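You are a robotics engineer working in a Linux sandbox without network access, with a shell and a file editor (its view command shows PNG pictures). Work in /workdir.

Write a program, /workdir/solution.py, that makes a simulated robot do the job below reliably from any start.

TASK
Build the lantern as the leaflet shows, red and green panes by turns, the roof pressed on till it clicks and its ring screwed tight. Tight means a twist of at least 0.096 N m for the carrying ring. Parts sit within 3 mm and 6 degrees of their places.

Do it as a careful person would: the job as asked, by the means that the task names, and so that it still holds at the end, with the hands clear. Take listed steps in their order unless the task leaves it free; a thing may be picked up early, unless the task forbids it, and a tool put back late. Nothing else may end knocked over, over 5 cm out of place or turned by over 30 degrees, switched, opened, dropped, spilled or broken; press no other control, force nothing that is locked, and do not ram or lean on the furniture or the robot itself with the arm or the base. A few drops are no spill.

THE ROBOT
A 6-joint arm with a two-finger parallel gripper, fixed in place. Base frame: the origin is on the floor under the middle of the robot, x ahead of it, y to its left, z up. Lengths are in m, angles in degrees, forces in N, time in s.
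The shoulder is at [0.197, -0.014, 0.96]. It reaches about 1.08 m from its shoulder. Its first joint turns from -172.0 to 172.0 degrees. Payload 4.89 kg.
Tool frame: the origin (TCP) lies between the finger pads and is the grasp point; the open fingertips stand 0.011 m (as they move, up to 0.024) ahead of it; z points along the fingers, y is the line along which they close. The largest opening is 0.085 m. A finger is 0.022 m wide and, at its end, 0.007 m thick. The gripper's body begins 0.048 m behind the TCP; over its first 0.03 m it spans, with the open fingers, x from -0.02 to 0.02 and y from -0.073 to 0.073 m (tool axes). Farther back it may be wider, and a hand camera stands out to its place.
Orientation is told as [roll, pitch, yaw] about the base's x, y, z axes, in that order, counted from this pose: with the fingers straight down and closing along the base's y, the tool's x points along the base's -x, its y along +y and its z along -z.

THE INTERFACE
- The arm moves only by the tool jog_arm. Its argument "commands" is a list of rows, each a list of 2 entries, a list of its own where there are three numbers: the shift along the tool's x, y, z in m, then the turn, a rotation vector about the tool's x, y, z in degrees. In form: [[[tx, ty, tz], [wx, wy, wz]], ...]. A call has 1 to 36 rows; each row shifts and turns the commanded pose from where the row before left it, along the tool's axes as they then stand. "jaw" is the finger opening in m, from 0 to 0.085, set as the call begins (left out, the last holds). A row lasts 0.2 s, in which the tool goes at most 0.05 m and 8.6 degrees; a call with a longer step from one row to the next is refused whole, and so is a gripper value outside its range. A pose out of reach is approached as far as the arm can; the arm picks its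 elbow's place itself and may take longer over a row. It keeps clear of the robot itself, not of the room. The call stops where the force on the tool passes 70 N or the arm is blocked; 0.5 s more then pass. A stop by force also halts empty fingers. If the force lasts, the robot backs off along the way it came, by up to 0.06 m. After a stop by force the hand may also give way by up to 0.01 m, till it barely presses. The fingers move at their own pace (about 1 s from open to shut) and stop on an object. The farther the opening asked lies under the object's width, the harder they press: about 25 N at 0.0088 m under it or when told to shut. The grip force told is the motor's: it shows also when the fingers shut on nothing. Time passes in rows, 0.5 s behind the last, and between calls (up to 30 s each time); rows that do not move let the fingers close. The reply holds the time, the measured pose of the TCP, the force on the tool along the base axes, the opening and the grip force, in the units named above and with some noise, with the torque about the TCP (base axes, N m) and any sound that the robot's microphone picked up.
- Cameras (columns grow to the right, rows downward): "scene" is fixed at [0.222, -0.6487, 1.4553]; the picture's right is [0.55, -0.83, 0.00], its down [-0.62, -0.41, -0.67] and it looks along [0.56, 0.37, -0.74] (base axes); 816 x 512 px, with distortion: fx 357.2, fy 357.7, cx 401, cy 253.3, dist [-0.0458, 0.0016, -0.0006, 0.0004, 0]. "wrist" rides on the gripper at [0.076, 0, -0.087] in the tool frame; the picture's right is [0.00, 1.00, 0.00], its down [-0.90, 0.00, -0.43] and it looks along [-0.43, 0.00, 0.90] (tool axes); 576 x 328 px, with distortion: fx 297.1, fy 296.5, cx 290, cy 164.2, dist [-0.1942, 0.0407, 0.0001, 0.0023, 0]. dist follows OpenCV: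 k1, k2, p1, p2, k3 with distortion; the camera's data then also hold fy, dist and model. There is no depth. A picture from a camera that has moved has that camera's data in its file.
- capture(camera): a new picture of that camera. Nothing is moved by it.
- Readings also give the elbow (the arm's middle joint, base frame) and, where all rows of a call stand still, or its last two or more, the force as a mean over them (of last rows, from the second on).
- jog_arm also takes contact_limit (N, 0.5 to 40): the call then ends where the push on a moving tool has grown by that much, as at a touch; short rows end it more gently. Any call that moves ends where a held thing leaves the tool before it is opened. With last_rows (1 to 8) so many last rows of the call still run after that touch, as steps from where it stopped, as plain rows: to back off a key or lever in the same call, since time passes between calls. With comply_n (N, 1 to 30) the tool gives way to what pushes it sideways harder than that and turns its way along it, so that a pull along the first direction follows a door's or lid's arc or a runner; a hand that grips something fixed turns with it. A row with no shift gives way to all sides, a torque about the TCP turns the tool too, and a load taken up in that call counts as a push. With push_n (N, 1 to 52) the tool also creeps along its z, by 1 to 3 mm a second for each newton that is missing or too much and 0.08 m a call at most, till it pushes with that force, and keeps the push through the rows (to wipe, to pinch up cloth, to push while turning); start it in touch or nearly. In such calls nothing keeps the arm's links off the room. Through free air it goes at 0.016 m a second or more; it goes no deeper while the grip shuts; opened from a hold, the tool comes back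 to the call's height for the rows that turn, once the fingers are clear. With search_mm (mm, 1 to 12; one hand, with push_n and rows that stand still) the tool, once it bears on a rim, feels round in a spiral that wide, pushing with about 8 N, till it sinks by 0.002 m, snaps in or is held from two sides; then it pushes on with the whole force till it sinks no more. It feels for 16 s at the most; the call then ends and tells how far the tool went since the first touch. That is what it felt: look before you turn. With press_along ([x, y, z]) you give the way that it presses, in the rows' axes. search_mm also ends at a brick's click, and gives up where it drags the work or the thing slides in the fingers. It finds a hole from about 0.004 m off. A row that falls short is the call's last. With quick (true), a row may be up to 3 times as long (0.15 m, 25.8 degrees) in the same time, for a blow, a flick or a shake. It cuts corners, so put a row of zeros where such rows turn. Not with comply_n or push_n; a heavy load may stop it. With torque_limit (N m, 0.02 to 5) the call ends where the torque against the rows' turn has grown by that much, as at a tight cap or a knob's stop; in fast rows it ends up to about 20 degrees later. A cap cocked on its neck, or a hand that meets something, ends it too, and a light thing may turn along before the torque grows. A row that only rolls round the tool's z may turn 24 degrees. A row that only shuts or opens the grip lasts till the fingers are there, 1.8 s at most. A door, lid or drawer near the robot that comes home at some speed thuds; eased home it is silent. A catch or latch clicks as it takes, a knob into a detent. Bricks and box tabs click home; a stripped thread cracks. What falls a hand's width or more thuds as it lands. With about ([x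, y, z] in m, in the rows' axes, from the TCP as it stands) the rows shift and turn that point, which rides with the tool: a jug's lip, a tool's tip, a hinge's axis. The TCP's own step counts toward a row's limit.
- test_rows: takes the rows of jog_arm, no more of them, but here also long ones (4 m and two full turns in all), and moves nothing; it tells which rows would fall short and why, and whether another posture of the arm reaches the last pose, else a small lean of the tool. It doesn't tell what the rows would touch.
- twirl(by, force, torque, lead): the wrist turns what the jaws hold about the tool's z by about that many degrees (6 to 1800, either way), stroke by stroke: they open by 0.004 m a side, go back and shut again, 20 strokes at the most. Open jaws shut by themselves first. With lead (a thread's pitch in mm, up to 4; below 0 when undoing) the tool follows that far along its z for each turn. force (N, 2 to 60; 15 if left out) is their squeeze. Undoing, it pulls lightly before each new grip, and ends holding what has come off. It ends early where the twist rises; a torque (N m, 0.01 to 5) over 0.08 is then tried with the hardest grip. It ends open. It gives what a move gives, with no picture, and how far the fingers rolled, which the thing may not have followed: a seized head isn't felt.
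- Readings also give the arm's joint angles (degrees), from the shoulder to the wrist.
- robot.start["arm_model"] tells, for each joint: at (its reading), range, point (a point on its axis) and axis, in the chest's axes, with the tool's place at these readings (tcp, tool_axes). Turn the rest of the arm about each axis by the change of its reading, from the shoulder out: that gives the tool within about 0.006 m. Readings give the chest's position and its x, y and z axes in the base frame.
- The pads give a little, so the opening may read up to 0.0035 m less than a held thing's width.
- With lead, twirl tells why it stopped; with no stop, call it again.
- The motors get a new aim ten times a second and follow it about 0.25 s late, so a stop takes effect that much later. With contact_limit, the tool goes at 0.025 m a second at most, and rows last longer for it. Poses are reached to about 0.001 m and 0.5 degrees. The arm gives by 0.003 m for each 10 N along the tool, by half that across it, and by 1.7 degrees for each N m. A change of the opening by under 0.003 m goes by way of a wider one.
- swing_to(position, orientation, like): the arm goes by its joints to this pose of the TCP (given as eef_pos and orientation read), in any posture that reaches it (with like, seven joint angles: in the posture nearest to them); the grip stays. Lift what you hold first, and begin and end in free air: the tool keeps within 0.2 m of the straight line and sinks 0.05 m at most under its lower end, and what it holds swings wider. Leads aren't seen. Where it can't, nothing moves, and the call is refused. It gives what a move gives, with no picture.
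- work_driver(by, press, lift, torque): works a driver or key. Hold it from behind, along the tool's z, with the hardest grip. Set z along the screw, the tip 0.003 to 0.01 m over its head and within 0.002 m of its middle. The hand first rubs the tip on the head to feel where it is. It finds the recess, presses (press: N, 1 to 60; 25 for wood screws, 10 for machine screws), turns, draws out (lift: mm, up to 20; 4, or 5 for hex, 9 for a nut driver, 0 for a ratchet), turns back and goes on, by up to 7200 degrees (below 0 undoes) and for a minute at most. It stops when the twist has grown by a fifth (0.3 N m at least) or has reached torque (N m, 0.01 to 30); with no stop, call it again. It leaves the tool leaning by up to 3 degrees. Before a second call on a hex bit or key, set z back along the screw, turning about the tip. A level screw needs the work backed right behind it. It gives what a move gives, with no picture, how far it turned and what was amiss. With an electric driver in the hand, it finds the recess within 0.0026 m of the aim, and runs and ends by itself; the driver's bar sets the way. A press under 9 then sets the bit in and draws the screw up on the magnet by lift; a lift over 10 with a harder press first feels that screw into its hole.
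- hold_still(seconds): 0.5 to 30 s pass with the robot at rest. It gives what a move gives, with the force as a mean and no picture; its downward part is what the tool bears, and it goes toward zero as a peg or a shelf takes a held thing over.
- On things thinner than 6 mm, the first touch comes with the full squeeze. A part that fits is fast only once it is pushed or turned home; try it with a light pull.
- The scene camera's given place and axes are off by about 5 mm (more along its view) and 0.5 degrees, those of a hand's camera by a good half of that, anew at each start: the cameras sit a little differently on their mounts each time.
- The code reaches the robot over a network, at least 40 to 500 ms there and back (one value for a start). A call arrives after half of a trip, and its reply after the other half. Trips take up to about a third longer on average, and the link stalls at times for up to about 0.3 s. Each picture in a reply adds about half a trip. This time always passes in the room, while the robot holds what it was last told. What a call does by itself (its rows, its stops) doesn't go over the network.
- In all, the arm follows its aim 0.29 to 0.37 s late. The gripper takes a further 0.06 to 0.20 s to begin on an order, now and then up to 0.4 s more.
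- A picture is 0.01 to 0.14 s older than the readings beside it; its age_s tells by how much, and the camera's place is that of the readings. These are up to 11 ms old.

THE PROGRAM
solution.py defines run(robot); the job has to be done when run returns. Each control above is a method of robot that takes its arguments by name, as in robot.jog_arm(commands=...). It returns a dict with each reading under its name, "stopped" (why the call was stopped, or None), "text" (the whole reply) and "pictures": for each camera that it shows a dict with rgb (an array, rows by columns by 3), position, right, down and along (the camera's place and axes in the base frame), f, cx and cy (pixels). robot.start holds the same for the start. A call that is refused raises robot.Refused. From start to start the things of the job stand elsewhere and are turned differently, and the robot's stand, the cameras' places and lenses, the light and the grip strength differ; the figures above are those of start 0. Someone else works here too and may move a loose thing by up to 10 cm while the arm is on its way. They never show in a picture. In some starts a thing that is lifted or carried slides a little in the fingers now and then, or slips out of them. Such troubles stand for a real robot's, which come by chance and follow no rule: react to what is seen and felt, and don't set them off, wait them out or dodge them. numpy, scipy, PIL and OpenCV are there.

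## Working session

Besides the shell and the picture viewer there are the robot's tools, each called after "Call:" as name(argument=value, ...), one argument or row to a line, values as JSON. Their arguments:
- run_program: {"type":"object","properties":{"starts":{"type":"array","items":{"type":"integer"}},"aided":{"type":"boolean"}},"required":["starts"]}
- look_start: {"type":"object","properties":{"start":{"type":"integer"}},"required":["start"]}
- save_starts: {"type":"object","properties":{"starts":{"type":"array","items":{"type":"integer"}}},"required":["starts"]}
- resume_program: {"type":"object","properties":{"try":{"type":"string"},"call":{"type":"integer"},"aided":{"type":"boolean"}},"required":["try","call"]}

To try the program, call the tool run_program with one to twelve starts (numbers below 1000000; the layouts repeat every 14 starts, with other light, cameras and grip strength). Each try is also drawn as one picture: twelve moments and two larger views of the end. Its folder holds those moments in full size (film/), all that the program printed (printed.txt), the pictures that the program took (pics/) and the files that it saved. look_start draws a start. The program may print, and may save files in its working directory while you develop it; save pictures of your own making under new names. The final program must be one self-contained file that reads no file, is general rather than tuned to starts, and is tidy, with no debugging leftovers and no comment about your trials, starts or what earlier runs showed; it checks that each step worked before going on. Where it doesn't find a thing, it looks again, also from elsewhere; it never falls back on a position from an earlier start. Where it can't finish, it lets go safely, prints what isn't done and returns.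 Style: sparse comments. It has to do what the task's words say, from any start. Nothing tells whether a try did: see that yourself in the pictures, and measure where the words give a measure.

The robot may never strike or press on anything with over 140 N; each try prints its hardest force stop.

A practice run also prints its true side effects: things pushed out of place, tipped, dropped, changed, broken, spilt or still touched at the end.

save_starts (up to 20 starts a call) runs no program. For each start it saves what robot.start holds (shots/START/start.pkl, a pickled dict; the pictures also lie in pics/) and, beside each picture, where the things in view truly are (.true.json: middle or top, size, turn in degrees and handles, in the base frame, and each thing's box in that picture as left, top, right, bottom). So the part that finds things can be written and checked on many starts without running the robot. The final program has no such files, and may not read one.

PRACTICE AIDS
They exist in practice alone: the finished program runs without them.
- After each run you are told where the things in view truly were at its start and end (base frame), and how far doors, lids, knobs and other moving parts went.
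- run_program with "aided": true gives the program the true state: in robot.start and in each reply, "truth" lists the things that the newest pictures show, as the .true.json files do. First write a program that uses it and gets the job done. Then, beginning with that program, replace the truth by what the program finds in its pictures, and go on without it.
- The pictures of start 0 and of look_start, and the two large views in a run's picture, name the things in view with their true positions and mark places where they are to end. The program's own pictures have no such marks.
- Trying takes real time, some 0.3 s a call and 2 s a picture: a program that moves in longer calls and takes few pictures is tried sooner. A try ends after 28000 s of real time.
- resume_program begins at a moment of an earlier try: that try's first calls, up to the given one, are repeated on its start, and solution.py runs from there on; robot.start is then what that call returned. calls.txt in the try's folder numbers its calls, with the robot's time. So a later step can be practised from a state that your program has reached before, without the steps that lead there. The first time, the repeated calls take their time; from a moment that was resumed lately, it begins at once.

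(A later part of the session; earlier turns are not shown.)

```bash
cd /workdir && cat src/p2_vision.py
```

```text
# The layer in which each kind of thing shows: where it stands as it was laid out, and however it lies.
COLOURS = {"tea": "white", "rack": "pale", "band": "grey", "red": "red", "green": "green",
           **dict.fromkeys(("base", "roof", "cup", "ring"), "brass")}
FALLEN_COLOURS = {**COLOURS, "band": "tin", "red": "red glass", "green": "green glass"}
EDGE_LAYERS = {"brass": "yellow", "white": "blue", **dict.fromkeys(("tin", "red glass", "green glass"), "tones")}


class Shot:
    """A picture from the hand camera, with its colours measured against the table's wood."""

    def __init__(self, picture, tool, opening, eye):
        self.eye, self.tool = eye, tool
        self.rgb = picture["rgb"].astype(np.float32)
        self.told = pose(np.array(picture["position"]) * 1000)
        axes = np.array([picture["right"], picture["down"], picture["along"]]).T
        self.told[:3, :3] = Rotation.from_matrix(axes).as_matrix()
        self.focal = np.array([picture["f"], picture["fy"]])
        self.centre = np.array([picture["cx"], picture["cy"]])
        self.dist = np.array(picture["dist"], float)
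        self.seen = 1 - self.silhouette(placed(tool, finger_shape(opening)), 4)
        self.layers = None

    @property
    def camera(self):
        return self.told @ self.eye.mount

    def flat(self, points):
        local = apply(inverse(self.camera), points)
        return local[..., :2] / np.maximum(local[..., 2:], 5.0)

    def bend(self, flat):
        x, y = flat[..., 0], flat[..., 1]
        k1, k2, p1, p2 = self.dist[:4]
        r = np.minimum(x * x + y * y, 2.5)
        gain = 1 + r * (k1 + r * k2)
        bent = np.stack([x * gain + 2 * p1 * x * y + p2 * (r + 2 * x * x),
                         y * gain + p1 * (r + 2 * y * y) + 2 * p2 * x * y], -1)
        return bent * self.focal + self.centre

    def pixel(self, points):
        return self.bend(self.flat(points))

    def silhouette(self, parts, grow=0):
        mask = np.zeros(self.rgb.shape[:2], np.uint8)
        for part in parts:
            hull = cv2.convexHull(np.clip(self.flat(part), -3, 3).astype(np.float32))[:, 0]
            steps = np.linspace(0, 1, 6, endpoint=False)[:, None]
            rim = (hull[:, None] * (1 - steps) + np.roll(hull, -1, 0)[:, None] * steps).reshape(-1, 2)
            cv2.fillPoly(mask, [np.round(self.bend(rim)).astype(np.int32)], 1)
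        return cv2.dilate(mask, disc(grow)).astype(np.float32)

    def __getitem__(self, name):
        if self.layers is None:
            self.layers = colour_layers(self.rgb / self.eye.wood)
        return self.layers[name]


def disc(radius):
    return cv2.getStructuringElement(cv2.MORPH_ELLIPSE, (2 * radius + 1, 2 * radius + 1))


def ramp(value, low, high):
    return np.clip((value - low) / (high - low), 0, 1).astype(np.float32)


def wood_colour(shots):
    pixels = np.vstack([shot.rgb[::4, ::4].reshape(-1, 3) for shot in shots])
    red, green, blue = pixels.T
    brown = (red > 1.15 * green) & (red < 1.7 * green) & (green > 1.08 * blue) & (green < 1.6 * blue)
    wood = pixels[brown & (green > 45)]
    return np.median(wood / wood[:, 1:2], axis=0) * np.median(wood[:, 1])


def filled(mask):
    """The mask with its holes closed."""
    rims = cv2.findContours(mask.astype(np.uint8), cv2.RETR_EXTERNAL, cv2.CHAIN_APPROX_SIMPLE)[0]
    return cv2.drawContours(np.zeros(mask.shape, np.uint8), rims, -1, 1, -1)


def colour_layers(relative):
    red, green, blue = (relative[..., i].astype(np.float32) for i in range(3))
    light = 0.3 * red + 0.7 * green
    yellow = light - blue
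    tint, warm = yellow / (light + 0.1), (red - green) / (light + 0.1)
    hue = cv2.GaussianBlur((green - 0.583 * red - 0.417 * blue) / (light + 0.1), (0, 0), 0.8)
    brass = ramp(tint, 0.2, 0.34) * ramp(warm, -0.5, -0.35) * ramp(hue, -0.02, 0.04)
    near_brass = filled(cv2.morphologyEx((brass > 0.5).astype(np.uint8), cv2.MORPH_CLOSE, disc(5)))
    reddish, greenish = ramp(hue, -0.05, -0.1), ramp(hue, 0.09, 0.13) * ramp(warm, -0.25, -0.35)
    grey, white = ramp((blue - red) / (light + 0.1), 0.12, 0.3), ramp(blue, 1.9, 2.3) * ramp(tint, -0.1, -0.2)
    return {"light": light, "yellow": yellow, "tint": tint, "blue": blue, "grey": grey, "white": white,
            "tones": np.log(relative + 0.15).astype(np.float32),
            "brass": np.maximum(brass, near_brass * ramp(light, 1.7, 2.0)),
            "red": ramp(warm, 0.25, 0.45) * ramp(hue, -0.04, -0.1),
            "green": ramp(warm, -0.5, -0.7),
            "glass": np.maximum(reddish, greenish),
            "red glass": np.maximum(reddish, white),
            "green glass": np.maximum(greenish, white),
            "tin": cv2.morphologyEx(grey * (1 - greenish), cv2.MORPH_CLOSE, disc(4)),
            "pale": ramp(hue, 0.025, 0.045) * ramp(hue, 0.14, 0.11) * ramp(tint, -0.15, -0.05),
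            "wood": ramp(abs(hue), 0.035, 0.02) * ramp(abs(tint), 0.2, 0.14) * ramp(light, 0.35, 0.5)}


class Eye:
    """What all pictures share: the error of the camera's mount and the wood's colour."""

    def __init__(self):
        self.mount, self.wood = np.eye(4), None


def sample(image, pixels):
    table = pixels.reshape(len(pixels) if pixels.ndim > 1 else 1, -1, 2).astype(np.float32)
    values = cv2.remap(image, table, None, cv2.INTER_LINEAR)
    return values.reshape(pixels.shape[:-1] + image.shape[2:])


class Grid:
    """A level square seen from above; index [i, j] runs along x and y."""

    def __init__(self, centre, half, cell):
        self.cell, self.count = cell, 8 * int(np.ceil(half / cell / 4))
        self.corner = np.array(centre[:2], float) - cell * (self.count - 1) / 2

    def place(self, index):
        return self.corner + np.asarray(index) * self.cell

    def places(self):
        return self.place(np.moveaxis(np.indices((self.count, self.count)), 0, -1))

    def read(self, image, places):
        return sample(image.astype(np.float32), ((np.asarray(places)[..., :2] - self.corner) / self.cell)[..., ::-1])

    def warp(self, shot, image, z):
        nodes = self.place(np.moveaxis(np.indices((self.count // 8,) * 2), 0, -1) * 8 + 3.5)
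        pixels = shot.pixel(np.dstack([nodes, np.full(nodes.shape[:2], z)]))
        return sample(image, cv2.resize(pixels.astype(np.float32), None, fx=8, fy=8))

    def views(self, shots, masks, z):
        """Each mask, and where it is valid, laid onto the plane z."""
        laid = np.array([self.warp(s, np.dstack([m * s.seen, s.seen]), z) for s, m in zip(shots, masks)])
        return laid[..., 0], laid[..., 1]

    def share(self, shots, masks, z):
        """The share of the pictures in which each cell falls into the mask."""
        hits, seen = self.views(shots, masks, z)
        return (hits.sum(0) + 0.05) / (seen.sum(0) + 0.15)


def table_height(grid, shots):
    """The height at which the wood's grain agrees between the pictures."""
    grains = [(cv2.GaussianBlur(s["light"], (0, 0), 2) - cv2.GaussianBlur(s["light"], (0, 0), 8))
              * cv2.erode(s["wood"], disc(6)) for s in shots]

    def agreement(z):
        laid = grid.views(shots, grains, z)[0]
        return (laid.sum(0) ** 2).sum() / (laid ** 2).sum()

    rough = max(np.arange(600.0, 901.0, 15.0), key=agreement)
    return max(rough + np.arange(-9.0, 10.0, 3.0), key=agreement)


def probes(parts, count=260):
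    """Points spread through a shape."""
    random = np.random.default_rng(0)
    sizes = np.array([length(np.ptp(part, axis=0)) for part in parts])
    points = []
    for part, size in zip(parts, sizes):
        corners = part[random.integers(len(part), size=(int(np.ceil(count * size / sizes.sum())), 3))]
        mixed = (corners * random.dirichlet([0.6] * 3, len(corners))[..., None]).sum(1)
        points.append(0.9 * mixed + 0.1 * part.mean(0))
    return np.vstack(points)


def search(grid, shots, masks, points, z, yaws, allowed):
    """Where, and turned how, the points fall best into the masks of all pictures."""
    level = np.round(points[:, 2] / 5).astype(int)
    pad = int(length(points[:, :2]).max() / grid.cell) + 2
    planes = {k: np.pad(grid.share(shots, masks, z + 5 * k), pad) for k in set(level)}
    best = (-1.0, None)
    for yaw in yaws:
        shifts = np.round(apply(standing((0, 0, 0), yaw), points)[:, :2] / grid.cell).astype(int) + pad
        score = sum(planes[k][i:i + grid.count, j:j + grid.count] for k, (i, j) in zip(level, shifts))
        score = cv2.GaussianBlur(score / len(points), (0, 0), 0.8) * allowed
        index = np.unravel_index(score.argmax(), score.shape)
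        if score[index] > best[0]:
            best = (float(score[index]), standing([*grid.place(index), z], yaw))
    return best


def tumble_search(grid, z, shots, colour, points, allowed, tilting, random):
    """The pose above the table, turned any way and perhaps tilted, in which the points fall best into the colour."""
    images = [cv2.GaussianBlur(np.dstack([shot[colour] * shot.seen, shot.seen]), (0, 0), 0.8) for shot in shots]
    floor = z + (0 if tilting else points[:, 2].min())
    middle, points = points.mean(0), random.permutation(points - points.mean(0))

    def share(tally):
        return (tally[..., 0] + 0.15) / (tally[..., 1] + 0.6)

    def score(places, turns, count):
        cloud = places[:, None] + points[:count] @ turns.transpose(0, 2, 1)
        tally = sum(sample(image, shot.pixel(cloud)) for shot, image in zip(shots, images))
        return share(tally).mean(1) - 0.05 * np.maximum(floor - cloud[..., 2].min(1), 0)

    levels = floor + np.arange(1, 130, grid.cell)
    volume = np.array([share(sum(grid.warp(shot, image, level) for shot, image in zip(shots, images))) * allowed
                       for level in levels])
    chance = np.maximum(volume.ravel() - 0.6, 0).astype(float) ** 2 + 1e-12
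    k, i, j = np.unravel_index(random.choice(volume.size, 12000, p=chance / chance.sum()), volume.shape)
    places, freedom = np.c_[grid.place(np.c_[i, j]), levels[k]], np.array([1, tilting, tilting])
    angles = random.random((len(places), 3)) * 360 * freedom
    steps = np.geomspace(8, 0.15, 26)
    for step, keep in zip(steps, np.geomspace(150, 10, len(steps)).astype(int)):
        turns = Rotation.from_euler("ZXZ", angles, degrees=True)
        scores = score(places, turns.as_matrix(), 50 if step > 3 else len(points))
        best = np.argsort(-scores)[:keep]
        found = pose(places[best[0]], turns[int(best[0])].as_rotvec(degrees=True))
        noise = random.normal(size=(6, keep, 6)) * step * random.random((6, keep, 1))
        noise[0] = 0
        places = (places[best] + noise[..., :3]).reshape(-1, 3)
        angles = (angles[best] + 2.5 * noise[..., 3:] * freedom).reshape(-1, 3)
    return float(scores.max()), found @ pose(-middle)


def outline(shot, parts, blockers=(), gap=3.0):
    """Points on the visible rim of the parts, with the rim's outward direction in the picture."""
    hulls, rim = [], []
    for number, part in enumerate(list(parts) + list(blockers)):
        flat = shot.flat(part) * 300
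        order = cv2.convexHull(flat.astype(np.float32), returnPoints=False)[:, 0]
        corner = flat[order]
        side = np.roll(corner, -1, 0) - corner
        size = length(side) + 1e-9
        normal = np.c_[side[:, 1], -side[:, 0]] / size[:, None]
        hulls.append((normal, (normal * corner).sum(1) + (2 if number >= len(parts) else 0)))
        if number < len(parts) and size.sum() < 5000:
            run = np.r_[0, np.cumsum(size)]
            along = np.arange(gap / 2, run[-1], gap)
            k = np.searchsorted(run, along) - 1
            u = ((along - run[k]) / size[k])[:, None]
            rim.append(np.c_[part[order[k]] * (1 - u) + part[np.roll(order, -1)[k]] * u, normal[k]])
    rim = np.vstack(rim + [np.zeros((0, 5))])
    flat = shot.flat(rim[:, :3]) * 300
    keep = length(flat) < 400
    for step in (0.3, 3.0):
        for normal, offset in hulls:
            keep &= ((flat + rim[:, 3:] * step) @ normal.T - offset).max(1) > 0
    flat, rim = flat[keep] / 300, rim[keep]
    pixels = shot.bend(flat)
    tangent = shot.bend(flat + np.c_[-rim[:, 4], rim[:, 3]] * 1e-3) - pixels
    normal = np.c_[tangent[:, 1], -tangent[:, 0]] / length(tangent)[:, None]
    keep = sample(shot.seen, pixels + 4 * normal) > 0.99 if len(rim) else []
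    return rim[keep, :3], pixels[keep], normal[keep]


def find_edges(shot, pixels, normal, colour, reach):
    """For each rim point, how far outward the colour really ends (nan where that isn't seen)."""
    steps = np.arange(-reach - 3, reach + 3.01, 0.5)
    line = pixels[:, None] + normal[:, None] * steps[:, None]
    beside = np.c_[-normal[:, 1], normal[:, 0]][:, None]
    strength = shot[EDGE_LAYERS.get(colour, colour)]
    value = sum(sample(strength, line + beside * k) for k in (-1, 0, 1)) / 3
    drop, inside = value[:, 4:-8] - value[:, 8:-4], sample(shot[colour], line)
    if colour == "brass":
        tint = sample(shot["tint"], line)
        fits = (tint[:, 2:-10] > 0.25) & (tint[:, 11:-1] < 0.2) & (sample(shot["light"], line)[:, 11:-1] > 0.3)
    elif drop.ndim == 3:
        drop = 0.6 * length(drop)
        fits = inside[:, 2:-10] > 0.5
    else:
        fits = (inside[:, 1:-11] > 0.5) & (inside[:, 12:] < 0.5)
    fits[:, 1:-1] &= (drop[:, 1:-1] >= drop[:, 2:]) & (drop[:, 1:-1] > drop[:, :-2])
    fits[:, [0, -1]] = False
    score = np.where(fits & (drop > 0.1), np.minimum(drop, 0.3) / (1 + (steps[6:-6] / reach) ** 2), 0)
    rows, k = np.arange(len(score)), np.clip(score.argmax(1), 1, drop.shape[1] - 2)
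    before, peak, after = drop[rows, k - 1], drop[rows, k], drop[rows, k + 1]
    offset = steps[6:-6][k] + 0.25 * (before - after) / np.minimum(before - 2 * peak + after, -1e-6)
    return np.where(score[rows, k] > 0, offset, np.nan)


def refine(shots, shape, frame, spread, colour="brass", reaches=(8, 5, 3, 2, 2),
           pivot=None, blockers=(), calibrate=False):
    """Fits a shape's rim to the pictures. spread: how far it may shift and turn about the pivot's axes.

    Returns the pose and, for each picture, the share of the rim that was found where it should be.
    """
    eye, pivot = shots[0].eye, frame if pivot is None else pivot
    spread = np.r_[spread, np.array([3, 3, 3, 0.4, 0.4, 0.4]) * calibrate].astype(float)
    free, state = np.flatnonzero(spread), np.zeros(12)
    mount = eye.mount

    def moved_by(values):
        eye.mount = mount @ pose(values[6:9], values[9:])
        return pivot @ pose(values[:3], values[3:6]) @ inverse(pivot) @ frame

    for reach in reaches:
        now, marks, support = moved_by(state), [], []
        for shot in shots:
            points, pixels, normal = outline(shot, placed(now, shape), placed(now, blockers))
            offset = find_edges(shot, pixels, normal, colour, reach) if len(points) else np.zeros(0)
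            good = np.isfinite(offset)
            support.append((abs(offset[good]) < 1).sum() / max(len(points), 20))
            marks.append((shot, apply(inverse(now), points[good]), normal[good],
                          (pixels[good] * normal[good]).sum(1) + offset[good]))

        def misfit(values):
            moved = moved_by(values)
            return np.concatenate([(s.pixel(apply(moved, p)) * n).sum(1) - e for s, p, n, e in marks])

        error = misfit(state)
        slope = np.stack([(misfit(state + np.eye(12)[i] * 0.01) - error) / 0.01 for i in free], 1)
        step, stiffness = np.zeros(len(free)), spread[free] ** -2
        for _ in range(6):
            weight = 1 / (1 + ((error + slope @ step) / (0.2 * reach)) ** 2)
            step = np.linalg.solve(slope.T @ (slope * weight[:, None]) + np.diag(stiffness),
                                   -slope.T @ (weight * error) - stiffness * state[free])
        state[free] += step
    return moved_by(state), np.array(support)


def sight_sheet(shot, frame, height, colour, across=0.0, along=6.0, down=0.0):
    """Finds a sheet that is seen edge-on, within so much of the pose. Returns its pose and how plain it is."""
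    def look(image, x, y, z):
        return sample(image, shot.pixel(apply(frame, np.stack(np.broadcast_arrays(x, y, z), -1))))

    half, mask = SHEET_WIDTH / 2, shot[colour]
    span = np.linspace(3 - half, half - 3, 16)
    ys = np.arange(-across, across + 0.1, 0.25)
    strips = look(mask, span, (ys[:, None] + [-2.5, -1, 0, 1, 2.5])[..., None], height).mean(2)
    y = ys[(strips @ [-1, 1, 1, 1, -1] - 0.01 * abs(ys)).argmax()]
    near = half * np.sign(at(inverse(frame) @ shot.camera)[0])
    x, z = np.meshgrid(np.arange(-along, along + 0.1, 0.2), np.arange(-down, down / 5 + 0.1, 0.25))
    tones = np.log(cv2.GaussianBlur(shot.rgb, (0, 0), 0.6) + 12)

    def contrast(first, second):
        return np.sqrt(length(look(tones, *first) - look(tones, *second)))

    top = z + height
    inside = look(mask, x[..., None] + span, y, top[..., None]).mean(2)
    beyond = look(mask, x - near * 1.1, y, top)
    score = (contrast((x - near - 1, y, top), (x - near + 1, y, top))
             + contrast((x + near - 0.8, y, top), (x + near + 0.8, y, top))
             + 0.7 * contrast((x + near, y, z - 2), (x + near, y, z + 2))
             + inside - 0.7 * beyond - 0.02 * abs(x) - 0.005 * abs(z))
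    best = np.unravel_index(score.argmax(), score.shape)
    return frame @ pose((x[best], y, z[best])), float(inside[best] - 0.5 * beyond[best])


def pane_colour(shots, frame):
    points = apply(frame, probes(SHAPES["red"], 60))
    return max(("red", "green"), key=lambda colour: sum(
        sample(shot[colour] * shot.seen, shot.pixel(points)).sum() for shot in shots))


def paper_mask(shot, least=1500):
    """The leaflet: a white patch of at least so many pixels, with its drawings."""
    mask = np.zeros(shot.seen.shape, np.uint8)
    white = (shot["white"] * (1 - shot["brass"]) * shot.seen > 0.5).astype(np.uint8)
    for rim in cv2.findContours(white, cv2.RETR_EXTERNAL, cv2.CHAIN_APPROX_SIMPLE)[0]:
        if cv2.contourArea(cv2.convexHull(rim)) > least:
            cv2.fillConvexPoly(mask, cv2.convexHull(rim), 1)
    return cv2.dilate(mask, disc(3)).astype(np.float32)


def largest_patch(mask):
    count, labels, stats, _ = cv2.connectedComponentsWithStats(mask.astype(np.uint8))
    if count < 2:
        return np.zeros(mask.shape, np.uint8)
    return (labels == 1 + stats[1:, cv2.CC_STAT_AREA].argmax()).astype(np.uint8)


class Table:
    """The table's height, its top, and the strip that the leaflet takes up."""

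    def __init__(self, shots):
        centre = np.mean([at(shot.tool) for shot in shots], axis=0)
        self.grid = Grid(centre, 620, 3)
        self.z = table_height(Grid(centre, 620, 5), shots)
        self.chart(shots)

    def chart(self, shots):
        wood = self.grid.views(shots, [np.maximum(s["wood"], s["pale"]) for s in shots], self.z)[0]
        top = largest_patch(cv2.morphologyEx((wood.max(0) > 0.6).astype(np.uint8), cv2.MORPH_OPEN, disc(6)))
        cv2.fillConvexPoly(top, cv2.convexHull(cv2.findNonZero(top)), 1)
        self.leaflet = largest_patch(self.grid.share(shots, [paper_mask(s) for s in shots], self.z) > 0.7)
        self.room = cv2.distanceTransform(top & (1 - self.leaflet), cv2.DIST_L2, 5) * self.grid.cell

    def allows(self, places, margin=6):
        return self.grid.read(self.room, places) > margin

    def backdrop(self, shot):
        """The part of the picture that shows the table's top."""
        flat = np.moveaxis(np.indices(shot.seen.shape[::-1])[:, ::4, ::4], 0, -1).reshape(-1, 1, 2) + 1.5
        lens = np.array([[shot.focal[0], 0, shot.centre[0]], [0, shot.focal[1], shot.centre[1]], [0, 0, 1]])
        rays = np.c_[cv2.undistortPoints(flat, lens, shot.dist)[:, 0], np.ones(len(flat))] @ shot.camera[:3, :3].T
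        hits = at(shot.camera) + rays * (self.z - at(shot.camera)[2]) / np.minimum(rays[:, 2:], -0.01)
        mask = self.allows(hits.reshape(-1, shot.seen.shape[0] // 4, 3), 14).T.astype(np.float32)
        return cv2.resize(mask, shot.seen.shape[::-1])

    def leaflet_rim(self):
        rims = cv2.findContours(self.leaflet, cv2.RETR_EXTERNAL, cv2.CHAIN_APPROX_NONE)[0]
        return self.grid.place(np.vstack(rims)[::6, 0, ::-1]) if rims else np.zeros((0, 2))


def top_edge(height):
    return [box((-SHEET_WIDTH / 2, SHEET_WIDTH / 2), (-1.5, 1.5), (height - 0.01, height))]


def looks(kind):
    """How a fallen part may show: its attitude (None for any), the shape to fit, points in its colour."""
    shape, upright = SHAPES[kind], np.eye(4)
    if kind == "tea":
        return [(upright, shape, lathe([(18, TEA_HEIGHT), (10, TEA_HEIGHT)], 24))]
    if kind not in SHEETS:
        return [(attitude, shape, probes(shape, 200)) for attitude in (upright, None)]
    half, height = SHEET_WIDTH / 2, SHEETS[kind]
    face = box(np.linspace(1 - half, half - 1, 14), [0], np.linspace(1, height - 1, int(height / 4) + 1))
    rim = (abs(face[:, 0]) > half - 1.5) | (abs(face[:, 2] - height / 2) > height / 2 - 1.5)
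    face = np.vstack([face[rim], face[rim], face[~rim][::3]])
    flat, sideways = pose((0, 0, SHEET_THICK / 2), (90, 0, 0)), pose((0, 0, half), (0, 90, 0))
    if kind != "band":
        return [(attitude, shape, face) for attitude in (upright, flat, sideways, None)]
    # A standing band mirrors the wood; only its top edge shines.
    edge = box(np.linspace(0.5 - half, half - 0.5, 27), (-0.6, 0.6), [height])
    return [(upright, top_edge(height), edge), (flat, shape, face), (None, shape, face)]


def masked(shots, colour, table, known):
    """The pictures without what the known things (kind, pose) hide, or show in that colour."""
    alike, others = [], []
    for kind, frame in known:
        shape = {"rack": RACK_TABS, "band": top_edge(BAND_HEIGHT)}.get(kind, SHAPES[kind])
        if FALLEN_COLOURS[kind] == colour or (kind in ("tea", "rack") and colour != "brass"):
            alike += placed(frame, shape)
        if kind != "rack":
            others += placed(frame, SHAPES[kind])
    shots = [copy(shot) for shot in shots]
    for shot in shots:
        hidden = np.maximum(shot.silhouette(alike, 3), shot.silhouette(others, 1) * (1 - shot[colour]))
        shot.seen = shot.seen * table.backdrop(shot) * (1 - hidden) * (1 - paper_mask(shot, 9000))
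    return shots


def locate(kind, shots, table, grid, known):
    """Finds a part, however it lies, among the known things. Returns how plain it is, and its pose."""
    colour, results = FALLEN_COLOURS[kind], [(0.0, None)]
    shots, random = masked(shots, colour, table, known), np.random.default_rng(0)
    for attitude, shape, points in looks(kind):
        free, allowed = attitude is None, table.allows(grid.places())
        attitude = np.eye(4) if free else attitude
        for _ in range(6 if free else 3):
            share, frame = tumble_search(grid, table.z, shots, colour, apply(attitude, points), allowed, free, random)
            middle = apply(frame @ attitude, points.mean(0))
            frame, support = refine(shots, shape, frame @ attitude, (6, 6, 6, 15 * free, 15 * free, 15), colour,
                                    (10, 7, 5, 3, 2, 2), pose(middle))
            twin = any(length(apply(place, points.mean(0)) - middle) < 8 for other, place in known if other == kind)
            sunk = np.vstack(placed(frame, SHAPES[kind]))[:, 2].min() < table.z - 4
            plain = 0 if twin or sunk else share * np.sort(support)[-3:].mean() * (0.8 if free else 1)
            results.append((plain, frame))
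            if share < 0.5 or plain > 0.45:
                break
            if plain < 0.15:
                allowed &= length(grid.places() - middle[:2]) > 25
    return max(results, key=lambda result: result[0])
```

```bash
cd /workdir && ls runs | tail -12; grep -n "install ring" runs/017_start9/log.txt; awk '/install roof/{f=1} f' runs/017_start9/log.txt | grep -v -E "refine|snap [0-9]" | cut -c1-220 | head -70
```

```text
015_start8
015_start9
016_start18
016_start22
016_start27
016_start28
017_start1
017_start12
017_start2
017_start3
017_start5
017_start9
497: 690.0 #399 >install ring,<0.0 0.0 172.4 y0.0 t0.0>,..,175.50
 660.4 #381 >install roof,<0.0 0.0 102.0 y0.0 t0.0>,[  0  60 120 180 240 300],110.00
 660.4 #381  >grip roof@<711.4 -487.7 740.2 y30.3 t0.0>
 665.0 #382   >sight roof@<711.4 -487.7 740.2 y30.3 t0.0>
 665.0 #382    TRUTH pierced band [ 795. -245.  834.] yaw 61.0 tilt 0
 665.0 #383   sight  -> True 
 666.3 #384    settle <711.6 -487.9 838.2 y-36.7 t0.0> -> None miss[-0.32  0.06 -0.76]
 668.7 #385    feel [ 0. -0. -1.],((22,3)),5 -> False <713.0 -487.3 816.5 y-36.6 t0.3> F[-0.6 -0.1 -0.7]
 672.1 #388    settle <711.6 -487.9 816.2 y-36.7 t0.0> -> None miss[ 0.48  0.06 -0.46]
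 674.1 #389    grip  -> 26.10 
 674.1 #389   close_on (<711.6 -487.9 816.2 y-36.7 t0.0>,44,25.50) -> True 
 675.6 #390  >deliver <0.0 0.0 102.0 y0.0 t0.0>,[  0  60 120 180 240 300],8.00
 677.4 #391   TRUTH lantern roof [ 711. -487.  913.] yaw -150.0 tilt 0
 680.9 #393   >lower_into <748.3 -218.7 842.2 y30.7 t0.0>,8.00
 683.0 #395    settle <748.0 -218.4 935.7 y-36.4 t0.0>,76.51 -> None miss[-0.15  0.14  0.  ]
 685.8 #396     ** stopped in row 11: the force on the tool changed by as much as was asked {'heard': 'snap'} <748.0 -218.1 918.8 y-36.5 t0.1> w26.1
 687.0 #397    feel [-0. -0. -1.],((15,2),(0,5),(6.00,2)),4 -> True <747.9 -218.4 918.7 y-36.5 t0.1> F[ 0.8 -4.  -1.5]
 687.0 #397   lower_into  -> True 
 687.0 #397  deliver  -> True 
 687.0 #397  >press_roof 
 688.7 #398   let_go  -> None F[-0.14 -0.25 -0.4 ]
 690.0 #399 >install ring,<0.0 0.0 172.4 y0.0 t0.0>,..,175.50
 690.0 #399  >grip ring@<574.2 -535.9 740.2 y-251.8 t0.0>
 694.2 #400   >sight ring@<574.2 -535.9 740.2 y-251.8 t0.0>
 694.2 #400    TRUTH lantern roof [ 748. -218.  879.] yaw -149.0 tilt 0
 694.2 #401   sight  -> True 
 696.7 #403    settle <574.3 -536.8 802.1 y-71.4 t0.0> -> None miss[ 0.24  0.51 -0.26]
 699.0 #404    feel [ 0. -0. -1.],((22,3)),5 -> False <574.2 -537.1 780.2 y-71.3 t0.1> F[ 0.   0.3 -0.3]
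 699.0 #404    settle <574.3 -536.8 780.1 y-71.4 t0.0> -> None miss[ 0.14  0.31 -0.06]
 701.0 #405    grip  -> 5.90 
 701.0 #405   close_on (<574.3 -536.8 780.1 y-71.4 t0.0>,30,6) -> True 
 702.6 #406  >deliver <0.0 0.0 172.4 y0.0 t0.0>,..,3.10
 709.1 #409   >lower_into <748.3 -218.7 912.6 y-209.3 t0.0>,3.10
 717.0 #416    settle <748.2 -218.6 965.3 y-29.3 t0.1>,40.60 -> None miss[ 0.56  0.06 -0.1 ]
 719.4 #417     ** stopped in row 8: the force on the tool changed by as much as was asked {'heard': 'pop'} <748.0 -218.5 953.0 y-29.3 t0.2> w5.9
 720.6 #418    feel [-0. -0. -1.],((15,2),(0,5),(1.10,2)),4 -> True <747.8 -218.7 952.9 y-29.3 t0.1> F[-0.4 -0.3  0.3]
 720.6 #418   lower_into  -> True 
 720.6 #418  deliver  -> True 
 720.6 #418  >screw_ring 
 733.1 #425   settle <747.8 -218.7 951.9 y60.7 t0.0> -> None miss[-0.56 -0.19 -0.6 ]
 746.8 #430   settle <747.8 -218.7 951.4 y60.7 t0.0> -> None miss[-0.1   0.38 -0.2 ]
 761.8 #436   settle <747.8 -218.7 950.9 y60.9 t0.0> -> None miss[ 0.37 -0.21  0.2 ]
 776.8 #442   settle <747.8 -218.7 950.4 y60.8 t0.0> -> None miss[-0.25 -0.01 -0.4 ]
 790.6 #447   settle <747.8 -218.7 949.9 y60.8 t0.0> -> None miss[ 0.13 -0.04 -0.5 ]
 806.7 #454   settle <747.8 -218.7 949.4 y60.8 t0.0> -> None miss[ 0.37 -0.3  -0.2 ]
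 822.9 #461   settle <747.8 -218.7 948.9 y60.9 t0.0> -> None miss[-0.6  0.   0.6]
 835.5 #465   settle <747.8 -218.7 948.9 y60.9 t0.0> -> None miss[-0.1  0.3 -0.5]
 841.0 #467   ** stopped in row 16: the torque grew by the amount asked {} <747.5 -218.7 949.1 y-24.5 t0.1> w13.9
 841.0 #467   >tighten 
 843.2 #468    grip  -> 6.00 
 850.1 #475    mean_twist  -> 0.14 
 857.0 #482    mean_twist  -> 0.17 
 857.0 #482   tighten  -> True 
 862.9 #485  !screw_ring Trouble the roof doesn't click
 862.9 #485 !install Trouble the roof doesn't click
 862.9 #485 >give_up 
 867.4 #487 END real 575 s, cpu 14 mount [-3.72  1.52 -2.46]
```

```bash
cd /workdir && grep -l "pop" runs/*/log.txt runs/*/printed.txt 2>/dev/null; for f in $(grep -l "'pop\|pop'" runs/*/log.txt); do echo $f; grep -B4 -A2 "pop" $f | cut -c1-230; done | head -90
```

```text
runs/014_start2/log.txt
runs/015_start10/log.txt
runs/015_start12/log.txt
runs/015_start13/log.txt
runs/015_start16/log.txt
runs/015_start3/log.txt
runs/015_start4/log.txt
runs/015_start7/log.txt
runs/015_start8/log.txt
runs/015_start9/log.txt
runs/017_start3/log.txt
runs/017_start9/log.txt
runs/009_start0/printed.txt
runs/014_start2/log.txt
 689.3 #402  bring  -> <802.2 -328.7 912.0 y56.5 t0.0> 
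 689.3 #402  >lower_into <802.2 -328.7 912.0 y56.5 t0.0>,3.10,4
 695.1 #407   settle <802.5 -328.3 962.2 y56.5 t0.3>,41.11 -> None miss[-0.35  0.06 -0.7 ]
 698.0 #409   feel [-0. -0. -1.],((12,2),(0,5),(1.10,2)),4 -> True <802.4 -328.5 957.6 y56.3 t0.1> F[-2.1 -2.5  1.3]
 699.0 #410   **  {'heard': 'pop'} <803.5 -326.8 961.5 y56.3 t0.3> w5.4
 705.0 #415   settle <801.6 -327.7 962.2 y56.5 t0.3>,41.11 -> None miss[-0.15  0.35 -0.2 ]
 708.1 #417   feel [-0. -0. -1.],((12,2),(0,5),(1.10,2)),4 -> True <801.4 -327.9 957.6 y56.3 t0.2> F[1.4 0.1 0.6]
runs/015_start10/log.txt
 657.4 #440  >bring <0.0 0.0 172.4 y0.0 t0.0>,..,3.10
 663.0 #441  bring  -> <589.8 -318.8 912.6 y43.6 t0.0> 
 663.0 #441  >lower_into <589.8 -318.8 912.6 y43.6 t0.0>,3.10,4
 663.9 #442   settle <589.5 -319.1 962.2 y43.6 t0.3>,40.46 -> None miss[ 0.08  0.35 -0.4 ]
 665.8 #443    ** stopped in row 7: the force on the tool changed by as much as was asked {'heard': 'pop'} <589.4 -319.1 953.1 y43.6 t0.3> w5.9
 667.0 #444   feel [-0. -0. -1.],((12,2),(0,5),(1.10,2)),4 -> True <588.9 -319.3 953.1 y43.6 t0.3> F[-0.1  0.2  0.5]
 667.0 #444  lower_into  -> 0.00 
runs/015_start12/log.txt
 682.6 #422  >bring <0.0 0.0 172.4 y0.0 t0.0>,..,3.10
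 687.2 #423  bring  -> <749.7 -145.7 912.8 y63.1 t0.0> 
 687.2 #423  >lower_into <749.7 -145.7 912.8 y63.1 t0.0>,3.10,4
 690.8 #426   settle <749.7 -145.7 962.7 y63.1 t0.1>,40.82 -> None miss[ 0.26 -0.12 -0.2 ]
 692.8 #427    ** stopped in row 7: the force on the tool changed by as much as was asked {'heard': 'pop'} <749.6 -145.9 953.5 y63.2 t0.3> w6.0
 694.1 #428   feel [-0. -0. -1.],((12,2),(0,5),(1.10,2)),4 -> True <749.6 -146.0 953.5 y63.2 t0.3> F[ 0.5 -0.4 -0.6]
 694.1 #428  lower_into  -> -0.10 
runs/015_start13/log.txt
 586.0 #357  >bring <0.0 0.0 172.4 y0.0 t0.0>,..,3.10
 591.0 #358  bring  -> <765.3 -299.9 912.5 y56.5 t0.0> 
 591.0 #358  >lower_into <765.3 -299.9 912.5 y56.5 t0.0>,3.10,4
 593.1 #360   settle <765.3 -299.9 962.4 y56.5 t0.3>,40.83 -> None miss[0.19 0.07 0.1 ]
 596.3 #362    ** stopped in row 3: the force on the tool changed by as much as was asked {'heard': 'pop'} <765.6 -299.7 954.2 y56.6 t0.3> w6.2
 596.3 #362   feel [-0. -0. -1.],((12,2),(0,5),(1.10,2)),4 -> True <765.6 -299.7 954.2 y56.6 t0.3> F[ 0.1  1.  -1. ]
 596.3 #362  lower_into  -> 0.90 
runs/015_start16/log.txt
 728.1 #432  >bring <0.0 0.0 172.4 y0.0 t0.0>,..,3.10
 733.4 #433  bring  -> <814.3 -334.3 912.4 y53.5 t0.0> 
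 733.4 #433  >lower_into <814.3 -334.3 912.4 y53.5 t0.0>,3.10,4
 739.1 #438   settle <814.2 -334.4 961.6 y53.5 t0.1>,40.07 -> None miss[ 0.17  0.37 -0.14]
 741.2 #439    ** stopped in row 7: the force on the tool changed by as much as was asked {'heard': 'pop'} <814.6 -333.8 952.8 y53.7 t0.1> w6.2
 742.6 #440   feel [-0. -0. -1.],((12,2),(0,5),(1.10,2)),4 -> True <814.6 -333.8 952.8 y53.7 t0.2> F[-0.2 -0.5 -0.2]
 742.6 #440  lower_into  -> 0.34 
runs/015_start3/log.txt
 695.9 #436  >bring <0.0 0.0 172.4 y0.0 t0.0>,..,3.10
 702.5 #437  bring  -> <845.0 -255.8 912.0 y62.9 t0.0> 
 702.5 #437  >lower_into <845.0 -255.8 912.0 y62.9 t0.0>,3.10,4
 710.2 #444   settle <845.4 -255.0 961.9 y62.9 t0.1>,40.81 -> None miss[ 0.2  -0.08 -0.69]
 712.1 #445    ** stopped in row 7: the force on the tool changed by as much as was asked {'heard': 'pop'} <845.4 -254.0 953.0 y63.0 t0.1> w5.8
 713.4 #446   feel [-0. -0. -1.],((12,2),(0,5),(1.10,2)),4 -> True <845.4 -254.0 953.0 y63.0 t0.1> F[ 0.7 -0.4 -0.2]
 713.4 #446  lower_into  -> 0.19 
runs/015_start4/log.txt
 582.4 #320  >bring <0.0 0.0 172.4 y0.0 t0.0>,..,3.10
 588.2 #321  bring  -> <806.8 -345.3 912.6 y51.1 t0.0> 
 588.2 #321  >lower_into <806.8 -345.3 912.6 y51.1 t0.0>,3.10,4
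 597.2 #328   settle <806.3 -345.8 964.4 y51.1 t0.2>,42.67 -> None miss[ 0.1   0.76 -0.05]
 599.1 #329    ** stopped in row 6: the force on the tool changed by as much as was asked {'heard': 'pop'} <806.2 -345.4 956.8 y51.3 t0.5> w6.1
 602.2 #331   feel [-0. -0. -1.],((12,2),(0,5),(1.10,2)),4 -> True <806.3 -345.8 955.2 y51.3 t0.4> F[0.1 0.3 0. ]
 602.2 #331  lower_into  -> -0.05 
runs/015_start7/log.txt
 590.6 #362  >bring <0.0 0.0 172.4 y0.0 t0.0>,..,3.10
 597.3 #363  bring  -> <763.1 -259.3 912.7 y61.3 t0.0> 
 597.3 #363  >lower_into <763.1 -259.3 912.7 y61.3 t0.0>,3.10,4
 598.3 #364   settle <763.2 -259.1 962.7 y61.3 t0.2>,40.89 -> None miss[ 0.25  0.34 -1.03]
 600.2 #365    ** stopped in row 7: the force on the tool changed by as much as was asked {'heard': 'pop'} <763.7 -259.1 954.2 y61.5 t0.2> w5.9
 601.4 #366   feel [-0. -0. -1.],((12,2),(0,5),(1.10,2)),4 -> False <763.8 -259.4 954.0 y61.5 t0.2> F[0.3 0.  3.7]
 601.4 #366  lower_into  -> 0.43 
runs/015_start8/log.txt
 537.3 #301  >bring <0.0 0.0 172.4 y0.0 t0.0>,..,3.10
 541.8 #302  bring  -> <757.6 -332.1 912.3 y56.4 t0.0> 
 541.8 #302  >lower_into <757.6 -332.1 912.3 y56.4 t0.0>,3.10,4
 550.4 #309   settle <757.5 -332.2 962.0 y56.4 t0.1>,40.63 -> None miss[-0.66 -0.13 -0.4 ]
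 552.4 #310    ** stopped in row 7: the force on the tool changed by as much as was asked {'heard': 'pop'} <758.1 -331.9 952.8 y56.4 t0.1> w6.1
 553.8 #311   feel [-0. -0. -1.],((12,2),(0,5),(1.10,2)),4 -> True <758.1 -331.9 952.8 y56.4 t0.1> F[ 1.2 -0.2 -0.1]
 553.8 #311  lower_into  -> -0.10 
runs/015_start9/log.txt
 648.8 #399   feel [-0. -0. -1.],((12,2),(0,5),(1.10,2)),4 -> True <747.7 -218.6 955.1 y60.7 t0.2> F[0.3 0.5 0. ]
 648.8 #399   >ring_is_fast 
 651.1 #400   ring_is_fast  -> False 
 655.7 #404   settle <746.9 -218.1 962.3 y60.7 t0.1>,40.63 -> None miss[ 0.13 -0.17 -0.5 ]
 657.7 #405    ** stopped in row 7: the force on the tool changed by as much as was asked {'heard': 'pop'} <747.3 -217.9 952.9 y60.7 t0.1> w5.8
 659.0 #406   feel [-0. -0. -1.],((12,2),(0,5),(1.10,2)),4 -> True <747.3 -217.9 952.9 y60.7 t0.1> F[ 0.2 -0.1  0.5]
 659.0 #406  lower_into  -> -0.30 
runs/017_start3/log.txt
 782.8 #456   refine <575.4 -604.5 929.8 y71.1 t0.1> [0.] d<-0.0 -0.2 -0.0 y0.0 t0.0>
 782.8 #456   refine <575.3 -604.4 925.8 y71.1 t0.1> [0.] d<0.0 0.0 0.0 y0.0 t0.0>
 787.0 #457   >lower_into <814.7 -308.6 912.8 y-216.3 t0.0>,3.10
 793.5 #463    settle <814.7 -308.6 965.0 y-36.3 t0.0>,40.13 -> None miss[ 0.15 -0.15 -0.36]
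 795.7 #464     ** stopped in row 8: the force on the tool changed by as much as was asked {'heard': 'pop'} <814.4 -309.0 953.0 y-36.4 t0.1> w5.9
 797.0 #465    feel [-0. -0. -1.],((15,2),(0,5),(1.10,2)),4 -> True <813.9 -309.0 953.0 y-36.4 t0.1> F[ 0.5 -1.1 -0.3]
 797.0 #465   lower_into  -> True 
runs/017_start9/log.txt
 704.9 #408   refine <574.1 -535.8 930.3 y-251.3 t0.1> [0.04] d<-0.0 0.1 -0.0 y0.0 t0.0>
```

```bash
cd /workdir && ls runs/017_start9 | grep -v -E "^snap|^loc" ; tail -100 runs/017_start9/calls.txt | cut -c1-260 | grep -v "^$" | sed -n '1,45p'; sed -n '395,425p' runs/017_start9/joints.txt | cut -c1-200 | sed -E 's/\[[^]]*\] w/ w/'
```

```text
calls.txt
film
film.png
joints.txt
log.txt
pics
printed.txt
solution.py
388 672.1 s jog_arm
389 674.1 s jog_arm
390 675.6 s jog_arm
391 677.4 s jog_arm
392 677.5 s capture
393 680.9 s jog_arm
394 681.9 s jog_arm
395 683.0 s jog_arm
396 685.8 s jog_arm
397 687.0 s jog_arm
398 688.7 s jog_arm
399 690.0 s jog_arm
400 694.2 s jog_arm
401 694.3 s capture
402 695.5 s jog_arm
403 696.7 s jog_arm
404 699.0 s jog_arm
405 701.0 s jog_arm
406 702.6 s jog_arm
407 704.9 s jog_arm
408 705.0 s capture
409 709.1 s jog_arm
410 710.0 s jog_arm
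411 711.2 s jog_arm
412 712.3 s jog_arm
413 713.5 s jog_arm
414 714.6 s jog_arm
415 715.8 s jog_arm
416 717.0 s jog_arm
417 719.4 s jog_arm
418 720.6 s jog_arm
419 721.7 s jog_arm
420 725.5 s jog_arm
421 727.2 s jog_arm
422 729.6 s jog_arm
423 730.7 s jog_arm
424 731.9 s jog_arm
425 733.1 s jog_arm
426 734.8 s jog_arm
427 741.6 s jog_arm
428 743.3 s jog_arm
429 745.7 s jog_arm
430 746.8 s jog_arm
431 748.6 s jog_arm
432 755.4 s jog_arm
799.2 #449 <747.6 -218.6 949.7 y-119.2 t0.4>  w10.0 F[0.1, 0.2, -0.7] T[0.03, 0.01, 0.02] 
800.9 #450 <747.6 -218.3 950.4 y-119.2 t0.4>  w45.5 F[0.02, -0.2, -0.13] T[0.0, 0.01, 0.03] 
803.3 #451 <747.2 -218.4 950.4 y60.8 t0.3>  w45.5 F[0.1, -1.2, -0.4] T[-0.01, 0.0, 0.0] 
804.4 #452 <747.9 -219.1 949.6 y60.7 t0.3>  w45.5 F[-0.3, 0.3, 0.9] T[0.02, 0.02, 0.03] 
805.6 #453 <748.4 -218.4 949.6 y60.7 t0.3>  w45.5 F[0.6, -0.5, 0.4] T[0.03, -0.02, 0.01] 
806.7 #454 <747.4 -218.3 949.6 y60.6 t0.3>  w45.5 F[1.0, -0.4, 0.4] T[-0.03, -0.01, 0.01] 
808.5 #455 <747.5 -218.4 949.6 y60.7 t0.4>  w9.7 F[0.21, -0.29, -0.03] T[-0.02, -0.03, 0.03] 
815.3 #456 <747.9 -218.2 949.4 y-119.0 t0.4>  w10.0 F[0.0, 0.2, 0.1] T[-0.02, 0.0, 0.0] 
817.0 #457 <747.9 -218.2 949.4 y-119.5 t0.4>  w45.5 F[-0.06, 0.12, 0.02] T[0.04, 0.0, -0.03] 
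819.4 #458 <747.2 -219.0 949.5 y60.9 t0.0>  w45.5 F[0.2, -0.3, -0.9] T[-0.03, 0.01, 0.01] 
820.6 #459 <747.7 -218.0 949.4 y60.8 t0.0>  w45.5 F[-0.4, 0.0, 0.4] T[-0.02, -0.01, 0.02] 
821.7 #460 <748.4 -218.7 948.3 y60.8 t0.0>  w45.5 F[-0.4, 0.7, -0.5] T[0.01, 0.03, 0.01] 
822.9 #461 <748.4 -218.7 948.3 y60.8 t0.0>  w45.5 F[0.4, 0.8, -0.4] T[-0.02, -0.01, 0.0] 
824.6 #462 <748.0 -219.0 949.3 y60.8 t0.0>  w10.0 F[-0.58, 0.21, -0.24] T[-0.02, 0.02, 0.0] 
831.4 #463 <747.8 -218.7 948.9 y-119.2 t0.3>  w10.0 F[-1.9, 0.3, -0.8] T[0.03, 0.04, 0.02] 
833.1 #464 <747.9 -218.5 949.0 y-119.2 t0.3>  w45.5 F[-0.23, 0.0, -0.21] T[-0.03, -0.01, 0.02] 
835.5 #465 <747.9 -219.0 949.4 y60.9 t0.0>  w45.5 F[-0.3, -0.1, -1.1] T[0.0, -0.03, 0.03] 
837.2 #466 <747.7 -219.0 949.5 y60.9 t0.0>  w9.6 F[-0.24, 0.31, 0.11] T[0.01, 0.02, -0.04] 
841.0 #467 <747.5 -218.7 949.1 y-24.5 t0.1>  w13.9 F[0.5, 0.9, 0.1] T[0.0, 0.03, -0.02] stopped in row 16: the torque grew by the amount asked; the 
843.2 #468 <747.4 -218.4 949.0 y-24.1 t0.1>  w6.0 F[0.28, 0.55, 0.11] T[-0.01, -0.01, -0.04] 
844.4 #469 <747.4 -218.4 949.0 y-26.7 t0.0>  w6.0 F[-2.5, 1.7, 16.2] T[0.11, 0.19, 0.18] 
845.3 #470 <747.4 -218.4 949.0 y-27.0 t0.0>  w6.0 F[-2.15, 1.71, 15.57] T[0.09, 0.21, 0.16] 
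846.3 #471 <747.4 -218.4 949.0 y-27.0 t0.0>  w6.0 F[-1.85, 1.66, 15.72] T[0.14, 0.19, 0.12] 
847.2 #472 <747.4 -218.4 949.0 y-27.0 t0.0>  w6.0 F[-2.47, 1.72, 15.78] T[0.07, 0.17, 0.18] 
848.2 #473 <747.4 -218.4 949.0 y-27.0 t0.1>  w6.0 F[-2.01, 1.69, 15.67] T[0.09, 0.17, 0.17] 
849.1 #474 <747.4 -218.4 949.0 y-27.0 t0.1>  w6.0 F[-2.29, 1.7, 15.7] T[0.09, 0.16, 0.13] 
850.1 #475 <747.4 -218.4 949.0 y-27.0 t0.1>  w6.0 F[-1.97, 1.77, 15.69] T[0.09, 0.18, 0.11] 
851.3 #476 <747.5 -218.4 949.0 y-29.8 t0.1>  w6.0 F[-2.5, 0.8, 10.4] T[0.07, 0.15, 0.18] 
852.2 #477 <747.5 -218.4 949.0 y-29.8 t0.1>  w6.0 F[-1.17, 1.29, 9.7] T[0.06, 0.1, 0.18] 
853.2 #478 <747.5 -218.4 949.0 y-29.8 t0.1>  w6.0 F[-1.24, 1.03, 9.87] T[0.08, 0.12, 0.2] 
854.1 #479 <747.5 -218.4 949.0 y-29.8 t0.1>  w6.0 F[-1.32, 1.32, 9.93] T[0.08, 0.12, 0.16] 
```

```bash
cd /workdir && for f in runs/01[4-7]*/log.txt; do echo "$f: $(grep -o -E "#[0-9]+ .*'heard': '[a-z ,]*'" $f | sed -E "s/ .*'heard': /:/" | tr '\n' ' ')"; done | cut -c1-220; grep -B12 -A12 pop runs/009_start0/printed.txt | cut -c1-200
```

```text
runs/014_start1/log.txt: #383:'snap' #396:'thud' 
runs/014_start2/log.txt: #388:'snap' #410:'pop' #473:'snap' 
runs/014_start3/log.txt: 
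runs/014_start5/log.txt: 
runs/015_start10/log.txt: #426:'snap' #443:'pop' 
runs/015_start11/log.txt: #395:'snap' 
runs/015_start12/log.txt: #410:'snap' #427:'pop' 
runs/015_start13/log.txt: #342:'snap' #362:'pop' 
runs/015_start16/log.txt: #419:'snap' #439:'pop' 
runs/015_start3/log.txt: #420:'snap' #445:'pop' 
runs/015_start4/log.txt: #307:'snap' #329:'pop' 
runs/015_start5/log.txt: #420:'snap' 
runs/015_start6/log.txt: #376:'snap' 
runs/015_start7/log.txt: #347:'snap' #365:'pop' 
runs/015_start8/log.txt: #286:'snap' #310:'pop' 
runs/015_start9/log.txt: #378:'snap' #405:'pop' 
runs/016_start18/log.txt: #51:'thud' #84:'thud' #102:'thud' #137:'thud' #189:'thud' #207:'thud' 
runs/016_start22/log.txt: #55:'thud' #94:'thud' #114:'thud' #150:'thud' #204:'thud' #224:'thud' 
runs/016_start27/log.txt: #54:'thud' #90:'thud' #109:'thud' #211:'thud' 
runs/016_start28/log.txt: #56:'thud' #89:'thud' #106:'thud' #213:'thud' 
runs/017_start1/log.txt: #398:'snap' 
runs/017_start12/log.txt: #477:'snap' 
runs/017_start2/log.txt: #479:'snap' 
runs/017_start3/log.txt: #443:'snap' #464:'pop' 
runs/017_start5/log.txt: 
runs/017_start9/log.txt: #396:'snap' #417:'pop' 
grip t 109.1 [0.6808, -0.3487, 0.9523] [0.1, 0.1, 10.2] F [-0.11, 0.25, 1.64] T [0.0, -0.01, -0.01] w 0.0062 g 23.7  
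turn t 115.8 [0.6803, -0.3488, 0.9518] [-0.1, 0.1, -169.8] F [-0.9, 0.4, 4.8] T [0.0, 0.06, 0.02] w 0.0062 g 23.9  
grip t 122.3 [0.6805, -0.3491, 0.9517] [0.1, 0.0, 10.3] F [-0.63, 0.51, 2.88] T [-0.01, -0.04, -0.01] w 0.006 g 23.9  
turn t 129.0 [0.6808, -0.349, 0.9512] [0.0, 0.1, -169.9] F [-1.1, 0.3, 4.5] T [0.04, 0.05, 0.04] w 0.006 g 24.0  
grip t 135.8 [0.6801, -0.3489, 0.9512] [0.2, 0.0, 10.1] F [-0.43, 1.39, 2.48] T [0.04, 0.01, 0.01] w 0.006 g 24.0  
turn t 142.5 [0.681, -0.349, 0.9507] [-0.2, 0.2, -169.6] F [1.8, 2.3, 3.8] T [-0.11, -0.02, 0.03] w 0.006 g 23.7  
grip t 149.3 [0.6804, -0.3489, 0.9506] [0.0, 0.1, 10.1] F [-0.3, 1.03, 2.92] T [0.02, -0.02, 0.01] w 0.0058 g 23.8  
turn t 156.0 [0.6806, -0.3489, 0.9501] [-0.1, 0.2, -169.8] F [1.3, 1.2, 5.0] T [0.05, -0.02, 0.03] w 0.0058 g 24.2  
grip t 163.4 [0.6797, -0.349, 0.9501] [0.2, 0.0, 10.2] F [-0.39, 1.3, 1.65] T [0.0, -0.01, -0.02] w 0.0061 g 24.0  
turn t 170.1 [0.6804, -0.3495, 0.9495] [-0.1, 0.2, -169.6] F [2.8, 1.5, 4.3] T [0.01, 0.0, -0.01] w 0.0061 g 24.1  {'heard': 'pop'}
grip t 176.9 [0.6799, -0.349, 0.9497] [0.0, 0.0, 10.0] F [-0.2, -0.04, 3.28] T [-0.03, 0.02, 0.03] w 0.006 g 23.5  
turn t 183.6 [0.68, -0.3485, 0.9492] [0.0, 0.0, -169.8] F [-0.6, 0.6, 4.9] T [-0.01, 0.08, 0.01] w 0.006 g 23.8  
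grip t 190.5 [0.6808, -0.3489, 0.9492] [0.1, -0.1, 10.0] F [-0.5, 0.49, 2.69] T [0.02, 0.01, 0.03] w 0.0061 g 24.4  
turn t 193.9 [0.6809, -0.3493, 0.949] [0.0, 0.0, -64.0] F [-0.2, 0.5, -0.6] T [-0.04, -0.02, -0.04] w 0.0061 g 23.6 stopped in row 14: the torque grew by the amount asked 
[ 0.012 -0.008  0.008]
 t 201.1 [0.6809, -0.3493, 0.949] [0.0, 0.0, -64.1] F [-0.08, -0.02, 0.09] T [0.0, -0.03, 0.0] w 0.0061 g 23.6  
step t 202.0 [0.6809, -0.3493, 0.949] [0.0, 0.0, -66.2] F [0.8, -0.3, 0.2] T [-0.01, -0.01, 0.09] w 0.0061 g 24.1  
[0.005 0.003 0.06 ]
step t 206.5 [0.6809, -0.3494, 0.949] [0.0, 0.0, -68.0] F [-0.5, -1.1, 0.1] T [-0.01, 0.01, 0.13] w 0.0061 g 24.4  
[-0.015 -0.002  0.075]
step t 211.1 [0.6809, -0.3494, 0.949] [0.0, 0.0, -69.9] F [-0.5, -0.5, 0.4] T [0.0, -0.03, 0.11] w 0.0061 g 24.4  
[ 0.005 -0.015  0.115]
```

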